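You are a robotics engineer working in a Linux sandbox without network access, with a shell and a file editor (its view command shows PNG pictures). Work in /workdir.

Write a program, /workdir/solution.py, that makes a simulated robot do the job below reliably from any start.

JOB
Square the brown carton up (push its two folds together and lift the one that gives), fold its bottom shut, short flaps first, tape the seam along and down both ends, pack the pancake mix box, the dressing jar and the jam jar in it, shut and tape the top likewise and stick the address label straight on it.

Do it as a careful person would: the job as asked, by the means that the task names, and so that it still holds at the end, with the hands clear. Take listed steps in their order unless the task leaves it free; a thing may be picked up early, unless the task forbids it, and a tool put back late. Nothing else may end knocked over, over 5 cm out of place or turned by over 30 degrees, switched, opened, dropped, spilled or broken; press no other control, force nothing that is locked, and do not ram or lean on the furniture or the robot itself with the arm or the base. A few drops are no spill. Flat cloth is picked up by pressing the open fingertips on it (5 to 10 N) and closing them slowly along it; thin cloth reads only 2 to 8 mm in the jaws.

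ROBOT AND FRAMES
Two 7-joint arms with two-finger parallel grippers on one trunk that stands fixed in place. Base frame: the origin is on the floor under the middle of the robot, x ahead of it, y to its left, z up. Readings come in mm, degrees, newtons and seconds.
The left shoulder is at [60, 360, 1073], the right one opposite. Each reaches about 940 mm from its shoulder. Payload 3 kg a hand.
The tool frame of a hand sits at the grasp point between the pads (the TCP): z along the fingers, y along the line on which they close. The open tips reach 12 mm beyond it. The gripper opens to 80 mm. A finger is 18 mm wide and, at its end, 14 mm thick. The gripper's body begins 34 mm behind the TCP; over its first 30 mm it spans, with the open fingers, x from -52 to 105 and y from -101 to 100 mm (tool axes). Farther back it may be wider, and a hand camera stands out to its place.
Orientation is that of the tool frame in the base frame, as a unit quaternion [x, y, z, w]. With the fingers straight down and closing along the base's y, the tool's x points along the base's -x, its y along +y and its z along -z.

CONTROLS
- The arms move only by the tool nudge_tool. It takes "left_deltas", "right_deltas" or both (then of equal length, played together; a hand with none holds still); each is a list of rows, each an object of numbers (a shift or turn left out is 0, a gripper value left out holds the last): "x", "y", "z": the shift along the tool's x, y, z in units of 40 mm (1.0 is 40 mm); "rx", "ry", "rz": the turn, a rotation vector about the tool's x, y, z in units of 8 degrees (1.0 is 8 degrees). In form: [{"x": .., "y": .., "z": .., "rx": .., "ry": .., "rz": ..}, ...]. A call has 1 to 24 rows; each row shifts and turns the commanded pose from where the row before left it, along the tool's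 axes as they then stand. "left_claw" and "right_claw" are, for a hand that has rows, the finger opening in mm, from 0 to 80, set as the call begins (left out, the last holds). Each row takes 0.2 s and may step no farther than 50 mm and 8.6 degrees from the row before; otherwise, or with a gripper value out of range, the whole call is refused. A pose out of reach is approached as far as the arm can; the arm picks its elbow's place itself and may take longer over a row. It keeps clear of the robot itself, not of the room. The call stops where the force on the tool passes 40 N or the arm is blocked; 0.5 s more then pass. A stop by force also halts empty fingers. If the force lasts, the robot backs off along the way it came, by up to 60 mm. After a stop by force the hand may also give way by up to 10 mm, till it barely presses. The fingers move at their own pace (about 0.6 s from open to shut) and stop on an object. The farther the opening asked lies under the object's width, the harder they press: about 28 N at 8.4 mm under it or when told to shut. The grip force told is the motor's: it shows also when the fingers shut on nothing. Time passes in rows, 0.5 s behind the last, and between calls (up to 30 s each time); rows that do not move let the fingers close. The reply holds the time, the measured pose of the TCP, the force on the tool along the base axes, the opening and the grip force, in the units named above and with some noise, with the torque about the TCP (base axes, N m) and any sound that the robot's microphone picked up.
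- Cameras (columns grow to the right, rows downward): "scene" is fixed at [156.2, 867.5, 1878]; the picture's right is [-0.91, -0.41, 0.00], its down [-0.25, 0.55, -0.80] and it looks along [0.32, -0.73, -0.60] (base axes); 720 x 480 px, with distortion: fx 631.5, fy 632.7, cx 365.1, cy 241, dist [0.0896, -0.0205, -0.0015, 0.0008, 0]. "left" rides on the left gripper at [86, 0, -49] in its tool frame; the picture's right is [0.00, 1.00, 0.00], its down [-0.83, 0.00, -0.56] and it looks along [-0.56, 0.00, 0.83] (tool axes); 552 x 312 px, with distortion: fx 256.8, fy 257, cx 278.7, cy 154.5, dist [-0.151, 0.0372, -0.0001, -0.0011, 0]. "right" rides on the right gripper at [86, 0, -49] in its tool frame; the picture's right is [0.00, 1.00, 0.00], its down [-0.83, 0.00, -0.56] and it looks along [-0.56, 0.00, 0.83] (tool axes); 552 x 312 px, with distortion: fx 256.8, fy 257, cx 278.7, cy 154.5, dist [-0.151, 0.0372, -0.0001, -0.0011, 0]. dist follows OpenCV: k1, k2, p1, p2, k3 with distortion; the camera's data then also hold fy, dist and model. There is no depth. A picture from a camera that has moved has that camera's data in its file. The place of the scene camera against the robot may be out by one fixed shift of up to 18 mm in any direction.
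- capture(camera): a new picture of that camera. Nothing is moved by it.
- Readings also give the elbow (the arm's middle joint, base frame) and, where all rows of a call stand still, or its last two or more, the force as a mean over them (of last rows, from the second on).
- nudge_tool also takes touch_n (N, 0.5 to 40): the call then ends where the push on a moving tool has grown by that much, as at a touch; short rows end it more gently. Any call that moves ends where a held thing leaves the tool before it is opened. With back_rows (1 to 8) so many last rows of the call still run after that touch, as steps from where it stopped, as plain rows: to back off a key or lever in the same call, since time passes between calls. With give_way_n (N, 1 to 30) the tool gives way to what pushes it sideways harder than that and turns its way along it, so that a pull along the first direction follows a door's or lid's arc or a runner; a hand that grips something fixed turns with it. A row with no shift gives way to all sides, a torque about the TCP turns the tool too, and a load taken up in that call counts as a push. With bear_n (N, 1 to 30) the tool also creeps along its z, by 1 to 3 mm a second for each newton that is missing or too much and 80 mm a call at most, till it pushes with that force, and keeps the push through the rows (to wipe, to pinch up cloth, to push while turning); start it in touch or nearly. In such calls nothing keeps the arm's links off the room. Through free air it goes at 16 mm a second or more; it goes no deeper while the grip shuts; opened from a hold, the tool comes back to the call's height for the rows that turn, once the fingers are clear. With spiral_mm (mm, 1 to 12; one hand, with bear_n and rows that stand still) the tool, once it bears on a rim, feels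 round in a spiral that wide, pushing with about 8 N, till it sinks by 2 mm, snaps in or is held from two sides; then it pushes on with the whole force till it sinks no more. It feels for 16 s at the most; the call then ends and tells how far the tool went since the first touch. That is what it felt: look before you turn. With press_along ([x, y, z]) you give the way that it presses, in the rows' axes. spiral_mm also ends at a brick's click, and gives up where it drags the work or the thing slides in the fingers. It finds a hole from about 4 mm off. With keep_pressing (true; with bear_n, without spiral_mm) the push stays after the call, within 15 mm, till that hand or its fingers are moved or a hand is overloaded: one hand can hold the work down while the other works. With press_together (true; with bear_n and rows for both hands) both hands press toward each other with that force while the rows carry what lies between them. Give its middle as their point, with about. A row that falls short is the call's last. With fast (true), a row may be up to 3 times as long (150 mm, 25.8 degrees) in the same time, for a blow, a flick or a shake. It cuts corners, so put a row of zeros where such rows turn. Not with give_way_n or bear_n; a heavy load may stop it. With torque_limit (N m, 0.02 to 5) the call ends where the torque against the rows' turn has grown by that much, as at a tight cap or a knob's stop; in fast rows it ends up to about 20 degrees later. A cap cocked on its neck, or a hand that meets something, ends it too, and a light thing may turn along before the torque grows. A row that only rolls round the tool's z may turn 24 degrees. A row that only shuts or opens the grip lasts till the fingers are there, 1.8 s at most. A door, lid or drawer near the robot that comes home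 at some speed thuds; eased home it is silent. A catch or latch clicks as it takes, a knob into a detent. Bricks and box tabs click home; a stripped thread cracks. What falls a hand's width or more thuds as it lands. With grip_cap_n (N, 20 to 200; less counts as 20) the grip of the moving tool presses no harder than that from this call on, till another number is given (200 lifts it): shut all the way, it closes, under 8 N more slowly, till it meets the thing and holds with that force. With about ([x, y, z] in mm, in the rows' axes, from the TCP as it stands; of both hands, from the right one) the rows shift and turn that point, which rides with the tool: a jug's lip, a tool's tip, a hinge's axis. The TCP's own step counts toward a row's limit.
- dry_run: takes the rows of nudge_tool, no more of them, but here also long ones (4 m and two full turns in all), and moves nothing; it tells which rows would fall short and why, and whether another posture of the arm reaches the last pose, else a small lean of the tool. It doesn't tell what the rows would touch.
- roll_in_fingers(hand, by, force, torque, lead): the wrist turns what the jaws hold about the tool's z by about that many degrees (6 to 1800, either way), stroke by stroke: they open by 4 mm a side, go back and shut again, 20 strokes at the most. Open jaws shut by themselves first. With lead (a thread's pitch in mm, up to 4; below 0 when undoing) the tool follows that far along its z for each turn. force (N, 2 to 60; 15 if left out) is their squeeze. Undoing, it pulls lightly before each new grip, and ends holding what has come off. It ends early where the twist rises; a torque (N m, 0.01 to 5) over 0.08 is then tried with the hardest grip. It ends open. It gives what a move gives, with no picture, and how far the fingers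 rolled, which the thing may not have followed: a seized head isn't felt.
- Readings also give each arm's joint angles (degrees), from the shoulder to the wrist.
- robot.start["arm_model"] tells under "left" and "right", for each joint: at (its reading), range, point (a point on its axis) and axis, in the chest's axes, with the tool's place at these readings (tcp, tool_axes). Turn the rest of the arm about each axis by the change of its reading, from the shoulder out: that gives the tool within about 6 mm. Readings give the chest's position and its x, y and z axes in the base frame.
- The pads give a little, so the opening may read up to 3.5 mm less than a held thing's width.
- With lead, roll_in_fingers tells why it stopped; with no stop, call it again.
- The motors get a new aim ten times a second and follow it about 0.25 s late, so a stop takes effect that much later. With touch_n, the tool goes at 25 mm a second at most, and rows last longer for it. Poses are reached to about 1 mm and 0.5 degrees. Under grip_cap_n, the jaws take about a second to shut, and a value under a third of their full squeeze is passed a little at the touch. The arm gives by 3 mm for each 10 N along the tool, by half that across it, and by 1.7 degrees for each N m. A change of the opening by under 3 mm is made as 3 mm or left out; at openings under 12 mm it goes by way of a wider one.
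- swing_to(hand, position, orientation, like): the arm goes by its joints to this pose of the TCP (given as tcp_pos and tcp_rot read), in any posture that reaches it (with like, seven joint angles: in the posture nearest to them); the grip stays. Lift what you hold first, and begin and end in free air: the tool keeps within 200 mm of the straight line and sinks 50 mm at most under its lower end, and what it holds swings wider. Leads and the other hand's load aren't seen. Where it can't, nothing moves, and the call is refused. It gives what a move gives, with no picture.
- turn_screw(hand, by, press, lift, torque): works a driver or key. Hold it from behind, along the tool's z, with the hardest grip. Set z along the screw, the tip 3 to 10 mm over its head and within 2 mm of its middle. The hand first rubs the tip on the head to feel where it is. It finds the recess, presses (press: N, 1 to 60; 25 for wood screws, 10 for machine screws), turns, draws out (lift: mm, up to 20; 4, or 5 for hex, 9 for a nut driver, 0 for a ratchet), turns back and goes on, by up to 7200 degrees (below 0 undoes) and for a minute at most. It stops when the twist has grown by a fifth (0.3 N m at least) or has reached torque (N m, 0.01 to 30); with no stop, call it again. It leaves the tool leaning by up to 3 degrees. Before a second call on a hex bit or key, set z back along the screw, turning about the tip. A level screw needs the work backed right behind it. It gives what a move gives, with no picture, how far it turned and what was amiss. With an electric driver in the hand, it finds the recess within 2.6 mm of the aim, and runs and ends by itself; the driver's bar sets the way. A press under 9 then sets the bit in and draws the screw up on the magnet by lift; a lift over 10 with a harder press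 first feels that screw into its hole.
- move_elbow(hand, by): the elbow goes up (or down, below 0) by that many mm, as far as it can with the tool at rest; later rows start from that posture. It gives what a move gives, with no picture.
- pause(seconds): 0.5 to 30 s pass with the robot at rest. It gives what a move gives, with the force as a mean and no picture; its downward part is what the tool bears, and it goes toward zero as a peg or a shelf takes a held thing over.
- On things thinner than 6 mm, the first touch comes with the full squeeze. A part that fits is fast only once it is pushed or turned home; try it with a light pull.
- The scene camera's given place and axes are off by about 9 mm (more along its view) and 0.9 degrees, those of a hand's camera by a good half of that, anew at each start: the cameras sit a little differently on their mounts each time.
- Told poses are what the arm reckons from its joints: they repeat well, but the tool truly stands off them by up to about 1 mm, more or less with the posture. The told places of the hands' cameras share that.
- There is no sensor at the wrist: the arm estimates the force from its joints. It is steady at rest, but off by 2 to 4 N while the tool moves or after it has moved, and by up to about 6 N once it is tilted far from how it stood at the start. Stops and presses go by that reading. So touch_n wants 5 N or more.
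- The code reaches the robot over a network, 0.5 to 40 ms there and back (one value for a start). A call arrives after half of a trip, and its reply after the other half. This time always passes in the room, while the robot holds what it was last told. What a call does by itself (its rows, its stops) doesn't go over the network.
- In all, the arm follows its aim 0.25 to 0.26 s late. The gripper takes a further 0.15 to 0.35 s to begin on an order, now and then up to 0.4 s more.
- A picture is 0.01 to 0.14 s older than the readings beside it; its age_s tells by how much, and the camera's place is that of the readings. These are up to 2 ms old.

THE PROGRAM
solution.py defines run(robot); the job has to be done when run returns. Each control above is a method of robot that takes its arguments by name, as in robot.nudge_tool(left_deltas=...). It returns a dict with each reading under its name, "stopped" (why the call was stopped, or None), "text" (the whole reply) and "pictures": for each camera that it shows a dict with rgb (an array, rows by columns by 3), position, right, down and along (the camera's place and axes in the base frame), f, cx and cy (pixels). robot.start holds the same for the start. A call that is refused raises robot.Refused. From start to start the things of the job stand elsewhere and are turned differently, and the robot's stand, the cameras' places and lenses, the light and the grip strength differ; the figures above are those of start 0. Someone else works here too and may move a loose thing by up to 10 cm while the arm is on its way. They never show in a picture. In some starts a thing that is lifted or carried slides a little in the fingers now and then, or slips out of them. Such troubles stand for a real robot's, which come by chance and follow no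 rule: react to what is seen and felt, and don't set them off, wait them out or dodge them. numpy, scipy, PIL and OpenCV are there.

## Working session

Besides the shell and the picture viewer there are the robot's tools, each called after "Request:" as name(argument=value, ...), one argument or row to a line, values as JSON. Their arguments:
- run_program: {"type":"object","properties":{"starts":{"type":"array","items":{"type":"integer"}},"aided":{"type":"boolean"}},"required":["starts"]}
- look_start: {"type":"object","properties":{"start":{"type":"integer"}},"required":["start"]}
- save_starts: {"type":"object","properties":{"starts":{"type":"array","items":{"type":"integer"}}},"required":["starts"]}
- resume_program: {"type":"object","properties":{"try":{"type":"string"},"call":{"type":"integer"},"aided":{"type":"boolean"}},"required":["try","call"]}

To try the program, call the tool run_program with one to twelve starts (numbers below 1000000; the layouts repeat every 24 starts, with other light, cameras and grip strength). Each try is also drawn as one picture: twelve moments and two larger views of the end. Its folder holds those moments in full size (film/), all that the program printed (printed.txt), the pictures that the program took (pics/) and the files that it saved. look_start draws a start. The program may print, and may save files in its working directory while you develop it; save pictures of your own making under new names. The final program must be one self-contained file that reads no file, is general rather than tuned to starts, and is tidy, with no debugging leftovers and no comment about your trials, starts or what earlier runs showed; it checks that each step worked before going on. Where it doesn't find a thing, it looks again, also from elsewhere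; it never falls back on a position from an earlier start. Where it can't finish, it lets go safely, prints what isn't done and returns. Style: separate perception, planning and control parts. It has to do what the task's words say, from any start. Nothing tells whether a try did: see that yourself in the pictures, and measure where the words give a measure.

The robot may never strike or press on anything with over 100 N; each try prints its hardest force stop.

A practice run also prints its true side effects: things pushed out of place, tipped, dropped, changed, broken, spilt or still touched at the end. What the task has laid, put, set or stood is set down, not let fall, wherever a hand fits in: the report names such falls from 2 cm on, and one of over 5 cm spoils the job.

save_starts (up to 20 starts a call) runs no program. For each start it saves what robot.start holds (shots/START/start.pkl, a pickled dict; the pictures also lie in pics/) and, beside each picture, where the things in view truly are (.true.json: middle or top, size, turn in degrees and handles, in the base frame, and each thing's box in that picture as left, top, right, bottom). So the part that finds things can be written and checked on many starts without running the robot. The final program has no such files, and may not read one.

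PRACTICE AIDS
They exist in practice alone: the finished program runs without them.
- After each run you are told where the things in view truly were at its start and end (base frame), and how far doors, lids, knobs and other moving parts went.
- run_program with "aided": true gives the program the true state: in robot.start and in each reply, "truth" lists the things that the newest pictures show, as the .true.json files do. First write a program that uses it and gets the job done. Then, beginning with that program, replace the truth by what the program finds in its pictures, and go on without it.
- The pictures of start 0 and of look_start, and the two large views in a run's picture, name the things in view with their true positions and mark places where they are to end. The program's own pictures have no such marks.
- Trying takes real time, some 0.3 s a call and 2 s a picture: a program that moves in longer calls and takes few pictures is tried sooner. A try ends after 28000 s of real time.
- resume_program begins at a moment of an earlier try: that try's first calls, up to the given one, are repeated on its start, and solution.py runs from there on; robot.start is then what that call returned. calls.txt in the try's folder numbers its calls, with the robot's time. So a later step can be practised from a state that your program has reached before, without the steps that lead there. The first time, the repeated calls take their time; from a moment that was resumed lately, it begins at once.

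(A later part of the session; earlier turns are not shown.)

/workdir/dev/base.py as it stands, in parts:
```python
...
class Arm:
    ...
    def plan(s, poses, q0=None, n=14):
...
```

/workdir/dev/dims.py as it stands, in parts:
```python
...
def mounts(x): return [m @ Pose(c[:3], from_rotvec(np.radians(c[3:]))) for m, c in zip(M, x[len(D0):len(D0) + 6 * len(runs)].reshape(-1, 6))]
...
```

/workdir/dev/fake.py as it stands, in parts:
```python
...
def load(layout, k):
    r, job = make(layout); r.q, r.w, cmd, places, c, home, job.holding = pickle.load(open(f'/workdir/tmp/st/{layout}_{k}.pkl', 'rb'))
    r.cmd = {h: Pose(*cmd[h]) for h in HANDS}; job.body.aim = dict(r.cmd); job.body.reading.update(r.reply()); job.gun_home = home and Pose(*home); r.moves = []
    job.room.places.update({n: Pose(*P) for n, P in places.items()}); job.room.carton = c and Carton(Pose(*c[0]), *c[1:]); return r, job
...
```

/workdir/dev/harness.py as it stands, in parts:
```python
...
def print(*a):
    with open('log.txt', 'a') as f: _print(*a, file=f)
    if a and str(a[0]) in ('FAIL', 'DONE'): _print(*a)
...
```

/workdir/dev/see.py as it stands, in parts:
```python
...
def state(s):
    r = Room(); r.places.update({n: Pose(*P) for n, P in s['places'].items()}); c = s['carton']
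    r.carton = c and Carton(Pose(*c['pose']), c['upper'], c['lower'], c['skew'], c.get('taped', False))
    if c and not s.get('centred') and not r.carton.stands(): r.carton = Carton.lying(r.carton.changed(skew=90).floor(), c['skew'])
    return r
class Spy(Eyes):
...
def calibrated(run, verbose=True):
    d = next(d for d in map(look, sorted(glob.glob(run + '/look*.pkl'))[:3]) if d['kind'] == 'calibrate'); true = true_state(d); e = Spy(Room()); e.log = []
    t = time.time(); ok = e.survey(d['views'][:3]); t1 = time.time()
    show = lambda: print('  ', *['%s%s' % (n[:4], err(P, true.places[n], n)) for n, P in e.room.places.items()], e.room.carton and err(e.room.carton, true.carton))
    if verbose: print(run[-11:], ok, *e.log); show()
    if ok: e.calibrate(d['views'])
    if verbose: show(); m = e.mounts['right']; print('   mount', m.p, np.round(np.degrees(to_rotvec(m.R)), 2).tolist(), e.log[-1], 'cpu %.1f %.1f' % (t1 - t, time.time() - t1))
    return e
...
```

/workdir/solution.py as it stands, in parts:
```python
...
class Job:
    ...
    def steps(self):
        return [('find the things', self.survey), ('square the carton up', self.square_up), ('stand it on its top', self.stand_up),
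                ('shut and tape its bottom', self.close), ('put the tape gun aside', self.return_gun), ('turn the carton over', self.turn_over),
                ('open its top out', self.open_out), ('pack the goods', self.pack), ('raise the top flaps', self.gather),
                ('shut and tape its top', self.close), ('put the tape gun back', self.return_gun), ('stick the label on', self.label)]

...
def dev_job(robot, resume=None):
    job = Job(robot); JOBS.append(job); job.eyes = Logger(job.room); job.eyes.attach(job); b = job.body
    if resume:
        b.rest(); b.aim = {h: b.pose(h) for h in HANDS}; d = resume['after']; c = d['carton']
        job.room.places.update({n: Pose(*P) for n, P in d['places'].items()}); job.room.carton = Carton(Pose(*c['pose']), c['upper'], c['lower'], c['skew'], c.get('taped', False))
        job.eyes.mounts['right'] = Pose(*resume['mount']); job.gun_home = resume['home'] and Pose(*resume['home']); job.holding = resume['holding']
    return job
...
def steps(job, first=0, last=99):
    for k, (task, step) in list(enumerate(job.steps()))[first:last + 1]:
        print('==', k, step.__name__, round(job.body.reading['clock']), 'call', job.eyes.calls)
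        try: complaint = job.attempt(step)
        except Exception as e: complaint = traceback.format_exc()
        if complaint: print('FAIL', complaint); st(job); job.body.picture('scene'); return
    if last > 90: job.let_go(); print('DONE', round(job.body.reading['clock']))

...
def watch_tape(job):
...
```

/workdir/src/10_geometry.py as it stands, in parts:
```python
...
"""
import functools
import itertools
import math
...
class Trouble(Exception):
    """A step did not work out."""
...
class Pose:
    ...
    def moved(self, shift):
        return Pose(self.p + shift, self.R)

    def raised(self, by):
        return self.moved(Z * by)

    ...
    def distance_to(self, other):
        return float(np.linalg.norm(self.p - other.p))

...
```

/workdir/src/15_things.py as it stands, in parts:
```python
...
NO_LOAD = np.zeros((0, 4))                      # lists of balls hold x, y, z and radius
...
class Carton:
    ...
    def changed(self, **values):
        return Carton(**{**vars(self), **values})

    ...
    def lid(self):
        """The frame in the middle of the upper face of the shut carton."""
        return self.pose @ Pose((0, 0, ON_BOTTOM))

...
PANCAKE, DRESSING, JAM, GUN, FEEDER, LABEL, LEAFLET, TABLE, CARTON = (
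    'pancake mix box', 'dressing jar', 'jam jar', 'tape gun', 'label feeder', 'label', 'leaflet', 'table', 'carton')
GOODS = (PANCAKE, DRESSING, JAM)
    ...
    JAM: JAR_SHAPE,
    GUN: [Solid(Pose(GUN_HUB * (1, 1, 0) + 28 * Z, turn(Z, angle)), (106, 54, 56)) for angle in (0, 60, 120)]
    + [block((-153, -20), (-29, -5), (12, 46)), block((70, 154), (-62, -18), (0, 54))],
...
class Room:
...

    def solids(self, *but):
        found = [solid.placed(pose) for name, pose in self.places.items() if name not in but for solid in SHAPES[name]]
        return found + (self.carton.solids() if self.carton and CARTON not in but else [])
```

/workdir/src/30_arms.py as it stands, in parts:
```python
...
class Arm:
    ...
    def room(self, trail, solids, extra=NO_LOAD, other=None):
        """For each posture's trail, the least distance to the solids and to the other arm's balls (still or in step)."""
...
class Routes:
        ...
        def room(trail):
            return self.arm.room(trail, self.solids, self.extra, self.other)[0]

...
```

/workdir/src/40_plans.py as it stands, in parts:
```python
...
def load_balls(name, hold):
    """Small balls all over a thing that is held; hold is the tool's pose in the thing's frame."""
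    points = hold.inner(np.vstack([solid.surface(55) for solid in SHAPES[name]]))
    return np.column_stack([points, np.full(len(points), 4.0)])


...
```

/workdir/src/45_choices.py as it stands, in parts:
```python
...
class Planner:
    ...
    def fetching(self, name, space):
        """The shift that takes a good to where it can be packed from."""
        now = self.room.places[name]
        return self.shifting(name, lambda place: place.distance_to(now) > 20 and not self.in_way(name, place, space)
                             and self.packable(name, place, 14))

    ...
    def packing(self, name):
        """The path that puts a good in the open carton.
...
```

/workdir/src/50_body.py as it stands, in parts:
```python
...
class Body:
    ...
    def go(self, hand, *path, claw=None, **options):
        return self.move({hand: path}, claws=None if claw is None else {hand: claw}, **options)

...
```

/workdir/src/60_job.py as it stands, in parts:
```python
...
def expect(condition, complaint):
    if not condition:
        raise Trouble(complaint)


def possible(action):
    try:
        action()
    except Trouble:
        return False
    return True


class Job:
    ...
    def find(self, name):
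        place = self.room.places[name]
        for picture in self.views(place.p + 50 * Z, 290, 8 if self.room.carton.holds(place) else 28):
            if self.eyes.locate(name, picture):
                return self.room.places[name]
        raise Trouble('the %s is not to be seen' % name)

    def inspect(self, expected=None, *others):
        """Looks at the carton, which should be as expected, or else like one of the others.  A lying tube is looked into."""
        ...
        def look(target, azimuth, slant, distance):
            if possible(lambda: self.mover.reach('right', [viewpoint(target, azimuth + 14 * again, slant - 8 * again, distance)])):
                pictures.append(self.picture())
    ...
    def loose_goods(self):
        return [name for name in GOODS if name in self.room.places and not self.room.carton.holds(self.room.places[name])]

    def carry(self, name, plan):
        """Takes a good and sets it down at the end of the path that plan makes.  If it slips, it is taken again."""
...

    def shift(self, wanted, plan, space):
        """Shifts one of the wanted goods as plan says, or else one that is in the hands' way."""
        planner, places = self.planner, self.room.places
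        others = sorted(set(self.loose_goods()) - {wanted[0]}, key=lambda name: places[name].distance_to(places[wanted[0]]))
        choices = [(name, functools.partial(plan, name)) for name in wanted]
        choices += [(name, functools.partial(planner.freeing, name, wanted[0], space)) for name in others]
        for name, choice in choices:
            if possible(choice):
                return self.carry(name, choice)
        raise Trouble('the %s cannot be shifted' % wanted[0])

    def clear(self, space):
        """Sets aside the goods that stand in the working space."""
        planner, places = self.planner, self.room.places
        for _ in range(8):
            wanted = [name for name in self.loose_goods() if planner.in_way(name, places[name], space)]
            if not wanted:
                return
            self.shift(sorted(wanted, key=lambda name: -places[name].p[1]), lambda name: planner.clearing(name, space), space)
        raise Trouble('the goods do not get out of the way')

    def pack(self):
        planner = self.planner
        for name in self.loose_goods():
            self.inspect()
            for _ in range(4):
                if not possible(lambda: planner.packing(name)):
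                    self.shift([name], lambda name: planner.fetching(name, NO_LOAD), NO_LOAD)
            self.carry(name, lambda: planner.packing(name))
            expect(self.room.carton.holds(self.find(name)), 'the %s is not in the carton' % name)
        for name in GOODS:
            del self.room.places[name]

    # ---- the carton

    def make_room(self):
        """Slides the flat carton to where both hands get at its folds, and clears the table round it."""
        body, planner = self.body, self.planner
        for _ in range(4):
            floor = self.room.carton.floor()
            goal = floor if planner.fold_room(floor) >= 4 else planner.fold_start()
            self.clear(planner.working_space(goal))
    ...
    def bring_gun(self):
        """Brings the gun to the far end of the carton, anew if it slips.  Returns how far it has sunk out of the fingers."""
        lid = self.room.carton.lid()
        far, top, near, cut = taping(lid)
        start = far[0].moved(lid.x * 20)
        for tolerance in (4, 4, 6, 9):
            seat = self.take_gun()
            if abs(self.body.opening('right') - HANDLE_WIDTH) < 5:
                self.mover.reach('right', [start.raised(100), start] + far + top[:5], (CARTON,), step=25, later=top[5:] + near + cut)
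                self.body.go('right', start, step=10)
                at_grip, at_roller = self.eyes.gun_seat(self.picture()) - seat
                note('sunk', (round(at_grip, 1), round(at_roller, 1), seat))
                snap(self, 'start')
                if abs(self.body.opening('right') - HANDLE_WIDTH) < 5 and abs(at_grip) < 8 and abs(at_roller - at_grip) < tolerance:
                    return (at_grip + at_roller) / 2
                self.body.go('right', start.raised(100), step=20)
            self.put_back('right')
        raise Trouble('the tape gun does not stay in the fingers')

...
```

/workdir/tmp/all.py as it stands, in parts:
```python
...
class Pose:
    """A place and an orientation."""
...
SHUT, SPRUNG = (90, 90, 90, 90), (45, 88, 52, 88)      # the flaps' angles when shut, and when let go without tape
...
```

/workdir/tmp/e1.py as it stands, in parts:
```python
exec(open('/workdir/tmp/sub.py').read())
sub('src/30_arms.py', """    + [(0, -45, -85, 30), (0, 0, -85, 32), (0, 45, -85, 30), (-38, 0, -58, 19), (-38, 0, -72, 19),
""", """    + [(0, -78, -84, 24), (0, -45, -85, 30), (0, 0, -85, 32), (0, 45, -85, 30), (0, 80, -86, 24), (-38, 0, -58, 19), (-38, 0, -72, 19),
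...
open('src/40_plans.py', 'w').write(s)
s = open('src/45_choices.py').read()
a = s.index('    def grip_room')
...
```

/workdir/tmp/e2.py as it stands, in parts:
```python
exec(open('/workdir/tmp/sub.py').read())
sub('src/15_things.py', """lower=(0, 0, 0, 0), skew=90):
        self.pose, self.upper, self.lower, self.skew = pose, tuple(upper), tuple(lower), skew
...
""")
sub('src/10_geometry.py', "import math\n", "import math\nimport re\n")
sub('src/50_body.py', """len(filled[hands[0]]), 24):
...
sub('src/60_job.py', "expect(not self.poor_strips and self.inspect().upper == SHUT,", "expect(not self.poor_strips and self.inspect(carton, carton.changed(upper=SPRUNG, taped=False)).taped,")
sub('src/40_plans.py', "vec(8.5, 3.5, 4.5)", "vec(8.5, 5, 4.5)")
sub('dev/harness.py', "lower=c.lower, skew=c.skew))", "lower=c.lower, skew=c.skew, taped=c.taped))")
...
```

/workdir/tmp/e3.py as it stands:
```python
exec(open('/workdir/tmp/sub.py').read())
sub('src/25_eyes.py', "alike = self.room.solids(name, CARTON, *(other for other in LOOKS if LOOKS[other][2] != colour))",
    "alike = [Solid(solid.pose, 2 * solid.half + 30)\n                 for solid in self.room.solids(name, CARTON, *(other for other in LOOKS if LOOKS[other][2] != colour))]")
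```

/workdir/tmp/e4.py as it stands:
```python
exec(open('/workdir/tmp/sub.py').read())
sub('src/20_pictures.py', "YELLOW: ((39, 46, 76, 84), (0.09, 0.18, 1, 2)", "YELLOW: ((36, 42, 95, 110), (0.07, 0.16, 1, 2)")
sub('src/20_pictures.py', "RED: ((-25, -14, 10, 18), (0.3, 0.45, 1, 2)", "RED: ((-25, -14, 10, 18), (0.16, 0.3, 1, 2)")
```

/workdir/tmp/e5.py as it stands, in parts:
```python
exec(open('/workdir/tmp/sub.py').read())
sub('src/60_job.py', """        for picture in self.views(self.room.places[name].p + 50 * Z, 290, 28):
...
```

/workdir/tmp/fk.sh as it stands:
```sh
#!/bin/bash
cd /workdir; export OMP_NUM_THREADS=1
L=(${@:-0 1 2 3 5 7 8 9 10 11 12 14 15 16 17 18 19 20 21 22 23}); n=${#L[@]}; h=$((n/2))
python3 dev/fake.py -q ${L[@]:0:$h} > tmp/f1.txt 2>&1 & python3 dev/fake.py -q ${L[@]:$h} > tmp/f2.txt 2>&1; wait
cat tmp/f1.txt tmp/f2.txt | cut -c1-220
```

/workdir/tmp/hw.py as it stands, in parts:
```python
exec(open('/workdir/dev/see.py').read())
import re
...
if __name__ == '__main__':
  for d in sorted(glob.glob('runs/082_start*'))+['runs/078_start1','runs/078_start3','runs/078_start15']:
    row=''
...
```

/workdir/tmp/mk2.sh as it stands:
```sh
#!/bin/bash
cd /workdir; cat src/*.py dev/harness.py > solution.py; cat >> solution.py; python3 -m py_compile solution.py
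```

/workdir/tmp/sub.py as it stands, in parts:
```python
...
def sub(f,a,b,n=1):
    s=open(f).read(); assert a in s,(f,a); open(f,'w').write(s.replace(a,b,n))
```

```bash
cd /workdir && sed -i 's/for tolerance in (4, 4, 6, 9):/for tolerance in (5, 5, 7, 10):/' src/60_job.py && cat > tmp/a.py <<'E'
exec(open('/workdir/dev/see.py').read())
for dname in sorted(glob.glob('runs/082_start*')):
  for f in sorted(glob.glob(dname+'/look*.pkl')):
    d=pickle.load(open(f,'rb'))
    if d['kind']=='inspect' and d['prior']['carton']['taped'] and d['prior']['carton']['upper']==SHUT and len(d['views'])==1 and d['prior']['carton']['pose'][1][2,2]>0.5:
        d=look(f); e=Spy(state(d['prior'])); e.mounts['right']=Pose(*d['mount']); e.log=[]; c=e.room.carton; t=time.time()
        ok=e.inspect(d['views'],[c.changed(upper=SPRUNG,taped=False)])
        print(f[9:],ok,e.room.carton.taped,*e.log,'%.1fs'%(time.time()-t))
E
OMP_NUM_THREADS=1 python3 tmp/a.py 2>&1 | awk '{printf "%s | ", $0; if (NR%2==0) print ""}' | sed 's/.pkl//g; s/start//g'
```

```text
0/look022 True True cart 132/141 cart 138/204 4.3s | 0/look028 True True cart 122/142 cart 136/205 5.2s | 
0/look059 True True cart 133/142 cart 128/205 5.2s | 0/look065 True True cart 134/142 cart 130/207 5.1s | 
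1/look022 True True cart 134/143 cart 143/206 5.7s | 1/look028 True True cart 118/126 cart 129/189 5.7s | 
1/look062 True True cart 134/143 cart 130/205 5.3s | 1/look068 True True cart 134/143 cart 133/206 5.6s | 
1/look074 True True cart 116/142 cart 122/205 4.8s | 1/look077 True True cart 116/142 cart 125/207 5.1s | 
1/look078 True True cart 111/141 cart 115/212 5.3s | 1/look081 True True cart 109/141 cart 108/204 6.4s | 
1/look082 True True cart 107/142 cart 114/206 6.2s | 12/look022 True True cart 127/142 cart 137/205 6.3s | 
12/look028 True True cart 127/141 cart 136/204 6.6s | 14/look020 True True cart 104/118 cart 115/186 6.3s | 
14/look026 True True cart 106/119 cart 115/182 6.0s | 14/look059 True True cart 103/120 cart 111/185 6.1s | 
14/look065 True True cart 113/121 cart 113/184 5.7s | 17/look023 True True cart 117/142 cart 131/205 6.9s | 
17/look029 True True cart 115/130 cart 130/193 5.7s | 17/look068 True True cart 132/142 cart 134/205 6.2s | 
17/look074 True True cart 127/142 cart 135/205 6.3s | 2/look031 True True cart 133/144 cart 141/206 5.8s | 
2/look037 True True cart 133/144 cart 140/206 6.0s | 2/look072 False True cart 100/144 cart 198/216 5.7s | 
2/look075 False True cart 99/143 cart 206/217 6.0s | 3/look028 True True cart 123/140 cart 132/203 6.9s | 
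3/look036 True True cart 128/142 cart 135/205 6.0s | 3/look071 True True cart 134/141 cart 134/206 5.7s | 
3/look077 True True cart 131/141 cart 128/204 5.4s | 3/look083 True True cart 111/142 cart 106/189 6.3s | 
8/look022 True False cart 110/142 cart 132/196 6.2s | 8/look030 True True cart 130/141 cart 134/204 6.0s | 
9/look026 True True cart 121/142 cart 134/204 5.9s | 9/look032 True True cart 107/128 cart 118/191 5.5s | 
9/look073 True True cart 137/143 cart 128/205 5.9s | 9/look079 True True cart 136/143 cart 129/206 6.2s | 
9/look085 True True cart 103/121 cart 99/181 labe 0/22 6.1s | 
```

```bash
cd /workdir && time tmp/fk.sh 5 12 16 0 | grep -v "^   q"
```

```text
5 end 1221 575 p d G9/9(232,-56,l49,0s) G9/9(232,56,l49,0s) j p* d* j* G9/9(232,-56,l49,0s) G9/9(232,56,l49,0s)
12:3 close     t 463 n214 cpu 15 swings 0 gap   6 (21, 4) (4, 4) (124, 'dress') (3, 'tape ') 
12:7 pack      t 724 n341 cpu 18 swings 2 gap  44 (28, 4) (5, 4) (376, 'jam j') (4, 'dress') 
12:9 close     t1028 n472 cpu 11 swings 0 gap   6 (24, 2) (6, 7) (63, 'table') (3, 'tape ') 
12 end 1176 549 j p G9/9(161,0,l41,0s) G9/9(161,0,l41,0s) p* d* j* G9/9(161,0,l41,0s) G9/9(161,0,l32,0s)
16:3 close     t 481 n227 cpu 12 swings 0 gap   6 (20, 4) (7, 4) (110, 'jam j') (3, 'tape ') 
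16:4 return_gun t 512 n244 cpu  6 swings 0 gap 308 (27, 4) (8, 4) (376, 'dress') (21, 'tape ') 
16:5 turn_over t 589 n273 cpu  8 swings 2 gap 165 (19, 4) (8, 4) (11, 'table') (23, 'table') 
16:7 pack      t 797 n388 cpu 19 swings 4 gap  12 (27, 4) (0, 4) (15, 'jam j') (4, 'dress') 
16:9 close     t1109 n526 cpu 12 swings 3 gap   6 (17, 6) (6, 4) (63, 'table') (3, 'tape ') 
16:10 return_gun t1140 n543 cpu  4 swings 0 gap 305 (28, 4) (7, 4) (416, 'table') (21, 'tape ') 
16:11 label     t1259 n602 cpu  2 swings 0 gap  17 (28, 2) (7, 4) (77, 'table') (33, 'label') 
16 end 1259 602 d p j G5/5(111,-24,l32,0s) G5/5(111,24,l32,0s) j p p* d* j* G5/5(111,-24,l32,0s) G5/5(111,24,l32,0s)
0:3 close     t 471 n218 cpu  8 swings 1 gap   6 (20, 4) (5, 4) (117, 'jam j') (3, 'tape ') 
0:4 return_gun t 504 n235 cpu  2 swings 0 gap 310 (27, 4) (7, 4) (399, 'panca') (20, 'label') 
0:5 turn_over t 579 n260 cpu  3 swings 0 gap 165 (20, 4) (7, 4) (11, 'table') (23, 'table') 
0:9 close     t1027 n468 cpu  5 swings 0 gap   6 (24, 2) (9, 4) (63, 'table') (3, 'tape ') 
0:10 return_gun t1060 n485 cpu  2 swings 0 gap 293 (27, 4) (9, 4) (416, 'table') (20, 'label') 
0:11 label     t1172 n544 cpu  2 swings 1 gap  17 (16, 7) (9, 4) (77, 'table') (33, 'label') 
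0 end 1172 544 d p G9/9(173,8,l22,0s) G9/9(173,-8,l22,0s) p* d* j* G9/9(173,8,l22,0s) G9/9(173,-8,l22,0s)
real	2m42.448s
user	4m42.680s
sys	0m3.124s
```

```bash
cd /workdir && cat > tmp/e.py <<'E'
exec(open('/workdir/tmp/sub.py').read())
G,P,C,J,A,EY,PI='src/10_geometry.py','src/40_plans.py','src/45_choices.py','src/60_job.py','src/30_arms.py','src/25_eyes.py','src/20_pictures.py'
s=open(J).read(); a=s.index('    def shift(self, wanted'); b=s.index('    def clear(self, space)')
s=s[:a]+'''    def shift(self, wanted, plan, space):
        """Shifts one of the wanted goods as plan says, or else another that keeps the hands from it."""
        planner, places = self.planner, self.room.places

        def choices():
            yield from ((name, functools.partial(plan, name)) for name in wanted)
            for blocked in wanted:
                others = sorted(set(self.loose_goods()) - {blocked}, key=lambda name: places[name].distance_to(places[blocked]))
                for group in [[name] for name in others] + [others]:
                    with self.room.without(group):
                        helps = possible(lambda: plan(blocked))
                    yield from ((name, functools.partial(planner.freeing, name, blocked, space)) for name in group if helps)
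        for name, choice in choices():
            if possible(choice):
                return self.carry(name, choice)
        raise Trouble('the %s cannot be shifted' % wanted[0])

'''+s[b:]
a=s.index('    def pack(self):'); b=s.index('    # ---- the carton')
s=s[:a]+'''    def pack(self):
        """The pancake box goes in first, since the hand needs the empty carton for it."""
        planner = self.planner
        for _ in range(10):
            waiting = [PANCAKE] if PANCAKE in self.loose_goods() else self.loose_goods()
            if waiting:
                self.inspect()
                ready = next((name for name in waiting if possible(lambda: planner.packing(name))), None)
                if ready:
                    self.carry(ready, lambda: planner.packing(ready))
                    self.find(ready)
                else:
                    self.shift(waiting, lambda name: planner.fetching(name, NO_LOAD), NO_LOAD)
        expect(not self.loose_goods(), 'not all goods are in the carton')
        for name in GOODS:
            del self.room.places[name]

'''+s[b:]
open(J,'w').write(s)
sub('src/15_things.py','''    def solids(self, *but):
        found''','''    @contextlib.contextmanager
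    def without(self, names):
        """The room as it would be without these things."""
        hidden = {name: self.places.pop(name) for name in names}
        try:
            yield
        finally:
            self.places.update(hidden)

    def solids(self, *but):
        found''')
sub(G,'import functools\n','import contextlib\nimport functools\n')
E
python3 tmp/e.py; time tmp/fk.sh 1 2 3 7 8 9 10 11 14 15 17 18 | grep -v "^   q" | grep -E "end|TROUBLE|trouble|no way|\(-?[0-3], [0-9]\)|\(-[0-9]+, '|gap +-"
```

```text
1 end 1172 540 p j G6/6(98,8,l22,0s) G6/6(98,-8,l22,0s) p* d* j* G6/6(98,8,l22,0s) G6/6(98,-8,l22,0s)
2 end 1199 563 d j G9/9(166,0,l41,0s) G9/9(166,0,l41,0s) p p* d* j* G9/9(166,0,l41,0s) G9/9(166,0,l41,0s)
3:6 open_out  t 684 n322 cpu  8 swings 1 gap  47 (28, 4) (3, 7) (29, 'jam j') (5, 'jam j') 
3 end 1279 611 p d G10/10(213,8,l41,0s) G9/10(213,-8,l32,0s) j p d p* d* j* G8/9(200,0,l32,0s) G2/2(28,0,l22,0s) G10/10(213,-5,l41,0s)
7 end 1206 565 p d G8/8(184,0,l32,0s) G8/8(184,0,l32,0s) j p* d* j* G8/8(184,0,l32,0s) G8/8(184,0,l32,0s)
8 end 1181 548 p G8/8(184,0,l32,0s) G8/8(184,0,l32,0s) j p* d* j* G8/8(184,0,l32,0s) G8/8(184,0,l32,0s)
9 end 1225 576 j p G8/8(184,0,l32,0s) G8/8(184,0,l32,0s) d j p* d* j* G8/8(184,0,l32,0s) G8/8(184,0,l32,0s)
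10 end 1202 561 p G7/7(139,-16,l32,0s) G7/7(139,16,l32,0s) d p* d* j* G7/7(139,-16,l32,0s) G7/7(139,16,l32,0s)
11 end 1161 536 d G8/8(184,0,l32,0s) G8/8(184,0,l32,0s) p* d* j* G8/8(184,0,l32,0s) G8/8(184,0,l32,0s)
14 end 1179 547 d G8/8(184,0,l32,0s) G8/8(184,0,l32,0s) d p* d* j* G8/8(184,0,l32,0s) G8/8(184,0,l32,0s)
15:1 square_up t 129 n 65 cpu  7 swings 2 gap  89 (7, 7) (12, 2) (-1, 'table') (9, 'dress') 
  no way right [ 813. -526.  869.] -> [ 830. -217. 1081.] other gap 147.68895315149285
15:9 close TROUBLE the right hand finds no way there [('close', 2347), ('tape', 2511), ('bring_gun', 2456), ('reach', 97), ('reach', 1877)]
15 end 939 440 p G9/9(146,32,l32,0s) G9/9(146,-32,l32,0s) j p* d* j* G9/9(146,32,l32,0s)
17 end 1211 565 p G8/8(184,0,l32,0s) G8/8(184,0,l32,0s) d j p* d* j* G8/8(184,0,l32,0s) G8/8(184,0,l32,0s)
18:1 square_up t 179 n 97 cpu  8 swings 2 gap  76 (5, 7) (11, 4) (-1, 'table') (17, 'jam j') 
18 end 1286 618 j p d G6/7(165,-32,l49,0s) G2/2(19,-8,l22,0s) G7/7(165,32,l49,0s) d p* d* j* G6/7(165,-32,l49,0s) G2/2(19,-8,l22,0s) G7/7(165,32,l49,0s)
real	6m21.571s
user	12m22.701s
sys	0m8.806s
```

```bash
cd /workdir && OMP_NUM_THREADS=1 python3 dev/fake.py 15:9:9 -v | cut -c1-200 | head -30; OMP_NUM_THREADS=1 python3 dev/fake.py -q 19 20 21 22 23 > tmp/f1.txt 2>&1 &
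```

```text
  no way right [ 609. -225. 1130.] -> [ 860. -545.  988.] other gap 0
   no posture at [ 860. -545.  988.]
   no posture at [ 860. -545.  988.]
  from [[ 53.  14. -45.  94.   8.  90.  -6.]]
   q [ 53.  14. -45.  94.   8.  90.  -6.] arm 305 margin -99 j4 at 11/12 []
   q [ 53.  14. -45.  94.   8.  90.  -6.] arm 305 margin -99 j4 at 14/15 []
   q [ 53.  14. -45.  94.   8.  90.  -6.] arm 305 margin -99 j4 at 14/15 []
   q [ 53.  14. -45.  94.   8.  90.  -6.] arm 305 margin -99 j4 at 10/11 []
   q [ 53.  14. -45.  94.   8.  90.  -6.] arm 305 margin -99 j4 at 16/17 []
  no way right [ 609. -225. 1130.] -> [ 838. -605.  976.] other gap 0
   no posture at [ 838. -605.  976.]
   no posture at [ 838. -605.  976.]
  from [[ 53.  14. -45.  94.   8.  90.  -6.]]
   q [ 53.  14. -45.  94.   8.  90.  -6.] arm 305 margin -99 j4 at 15/16 []
   q [ 53.  14. -45.  94.   8.  90.  -6.] arm 305 margin -99 j4 at 17/18 []
   q [ 53.  14. -45.  94.   8.  90.  -6.] arm 305 margin -99 j4 at 16/18 []
   q [ 53.  14. -45.  94.   8.  90.  -6.] arm 305 margin -99 j4 at 12/13 []
   q [ 53.  14. -45.  94.   8.  90.  -6.] arm 305 margin -99 j4 at 20/21 []
  no way right [ 609. -225. 1130.] -> [ 867. -482.  976.] other gap 0
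   no posture at [ 867. -482.  976.]
   no posture at [ 867. -482.  976.]
  from [[ 53.  14. -45.  94.   8.  90.  -6.]]
   q [ 53.  14. -45.  94.   8.  90.  -6.] arm 305 margin -99 j4 at 12/13 []
   q [ 53.  14. -45.  94.   8.  90.  -6.] arm 305 margin -99 j7 at 38/39 []
   q [ 53.  14. -45.  94.   8.  90.  -6.] arm 305 margin -99 j4 at 14/15 []
   q [ 53.  14. -45.  94.   8.  90.  -6.] arm 305 margin -99 j7 at 40/41 []
   q [ 53.  14. -45.  94.   8.  90.  -6.] arm 305 margin -99 j4 at 14/15 []
   q [ 53.  14. -45.  94.   8.  90.  -6.] arm 305 margin -99 j7 at 36/37 []
   q [ 53.  14. -45.  94.   8.  90.  -6.] arm 305 margin -99 j4 at 9/10 []
   q [ 53.  14. -45.  94.   8.  90.  -6.] arm 305 margin -99 j4 at 22/24 []
```

```bash
cd /workdir && OMP_NUM_THREADS=1 python3 dev/fake.py 15:9:9 -v | cut -c1-200 | tail -22
```

```text
   q [ 53.  14. -45.  94.   8.  90.  -6.] arm 305 margin -99 j4 at 12/13 []
   q [ 53.  14. -45.  94.   8.  90.  -6.] arm 305 margin -99 j4 at 19/21 []
  no way right [ 813. -526.  869.] -> [ 830. -217. 1081.] other gap 147.68895315149285
   q [-30.  64.  50.  60.  48.  77.  78.] arm 49 margin 26 j2 at 3/21 ['leaflet -7 step 3 ball 64']
   q [-22.  58.  32.  59.  64.  83.  74.] arm 49 margin 26 j4 at 3/21 ['leaflet -7 step 3 ball 64']
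   q [ 13.  60. -36.  59. 116. 108.  74.] arm 38 margin 26 j4 at 3/21 ['leaflet -7 step 3 ball 64']
   q [-30.  64.  50.  60.  48.  77.  78.] arm 141 margin 30 j4 at 0/2 []
   q [-22.  58.  32.  59.  64.  83.  74.] arm 132 margin 29 j4 at 1/2 []
   q [ 13.  60. -36.  59. 116. 108.  74.] arm 73 margin 29 j4 at 1/2 []
  from [[ -30.   60.   31.   62.  -29.   65. -108.]]
   q [ -30.   60.   31.   62.  -29.   65. -108.] arm 49 margin -80 j7 at 50/51 ['leaflet -7 step 33 ball 64', 'carton -6 step 35 ball 101']
   q [ -30.   60.   31.   62.  -29.   65. -108.] arm 49 margin 12 j4 at 11/55 ['leaflet -11 step 26 ball 107', 'carton -6 step 39 ball 101']
   q [ -30.   60.   31.   62.  -29.   65. -108.] arm 46 margin -79 j7 at 50/51 ['leaflet -7 step 33 ball 64', 'carton -6 step 35 ball 101']
   q [ -30.   60.   31.   62.  -29.   65. -108.] arm 49 margin 19 j4 at 5/55 ['leaflet -7 step 37 ball 64', 'carton -6 step 39 ball 101']
   q [ -30.   60.   31.   62.  -29.   65. -108.] arm 96 margin -99 j4 at 9/10 []
   q [ -30.   60.   31.   62.  -29.   65. -108.] arm 124 margin -99 j4 at 8/9 []
   q [ -30.   60.   31.   62.  -29.   65. -108.] arm 131 margin -99 j4 at 7/9 []
   q [ -30.   60.   31.   62.  -29.   65. -108.] arm 120 margin -99 j4 at 7/8 []
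   q [ -30.   60.   31.   62.  -29.   65. -108.] arm 49 margin -83 j7 at 51/52 ['leaflet -7 step 34 ball 64', 'carton -6 step 36 ball 101']
   q [ -30.   60.   31.   62.  -29.   65. -108.] arm 49 margin 19 j4 at 5/55 ['leaflet -7 step 37 ball 64', 'carton -6 step 39 ball 101']
15:9 close TROUBLE the right hand finds no way there [('close', 2347), ('tape', 2511), ('bring_gun', 2456), ('reach', 97), ('reach', 1877)]
15 end 181 89 G9/9(146,32,l32,0s)
```

```bash
cd /workdir && cat > tmp/e.py <<'E'
exec(open('/workdir/tmp/sub.py').read())
G,P,C,J,A,EY,PI='src/10_geometry.py','src/40_plans.py','src/45_choices.py','src/60_job.py','src/30_arms.py','src/25_eyes.py','src/20_pictures.py'
sub('src/15_things.py','(106, 54, 56)) for angle in (0, 60, 120)]','(105, 34, 56)) for angle in range(0, 180, 36)]')
sub(P,'np.full(len(points), 4.0)','np.full(len(points), 2.0)')
sub(J,'''        start = far[0].moved(lid.x * 20)
''','''        above, start = far[0].moved(lid.x * 28 + Z * 100), far[0].moved(lid.x * 15)
''')
sub(J,"[start.raised(100), start] + far + top[:5]","[above, start] + far + top[:5]")
sub(J,"self.body.go('right', start.raised(100), step=20)","self.body.go('right', above, step=20)")
E
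python3 tmp/e.py; OMP_NUM_THREADS=1 python3 dev/fake.py 15:9:11 | cut -c1-200 | tail; sleep 100; cat tmp/f1.txt | grep -E "end|TROUBLE|trouble|no way|\(-?[0-3], [0-9]\)|\(-[0-9]+, '|gap +-"
```

```text
15:9 close     t 291 n127 cpu 15 swings 2 gap   6 (24, 2) (15, 4) (63, 'table') (3, 'leafl') 
15:10 return_gun t 328 n145 cpu  6 swings 0 gap 297 (27, 4) (22, 4) (417, 'table') (19, 'label') 
15:11 label     t 443 n207 cpu  7 swings 3 gap  11 (27, 4) (14, 6) (77, 'table') (33, 'label') 
15 end 443 207 G9/9(146,32,l32,0s) G9/9(146,-32,l32,0s)
```

```bash
cd /workdir && sleep 60; cat tmp/f1.txt | grep -E "end|TROUBLE|trouble|no way|\(-?[0-3], [0-9]\)|\(-[0-9]+, '|gap +-"; tmp/mk2.sh <<'E'
def run(robot):
    job = dev_job(robot); watch_tape(job); steps(job)
E
python3 -m pyflakes solution.py 2>/dev/null | head
```

```text
(no output)
```

```bash
cd /workdir
mkdir -p tmp/snap && cp -r src tmp/snap/src083; (export OMP_NUM_THREADS=1; for s in 1 2; do (SEED=$s python3 -u dev/fake.py -q 0 1 2 3 5 7 8 9 10 11 12 14 15 16 17 18 19 20 21 22 23 > tmp/s$s.txt 2>&1; SEED=$((s+2)) python3 -u dev/fake.py -q 0 1 2 3 5 7 8 9 10 11 12 14 15 16 17 18 19 20 21 22 23 > tmp/s$((s+2)).txt 2>&1) & done) > /dev/null 2>&1 & sleep 1; echo started
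```

```text
started
```

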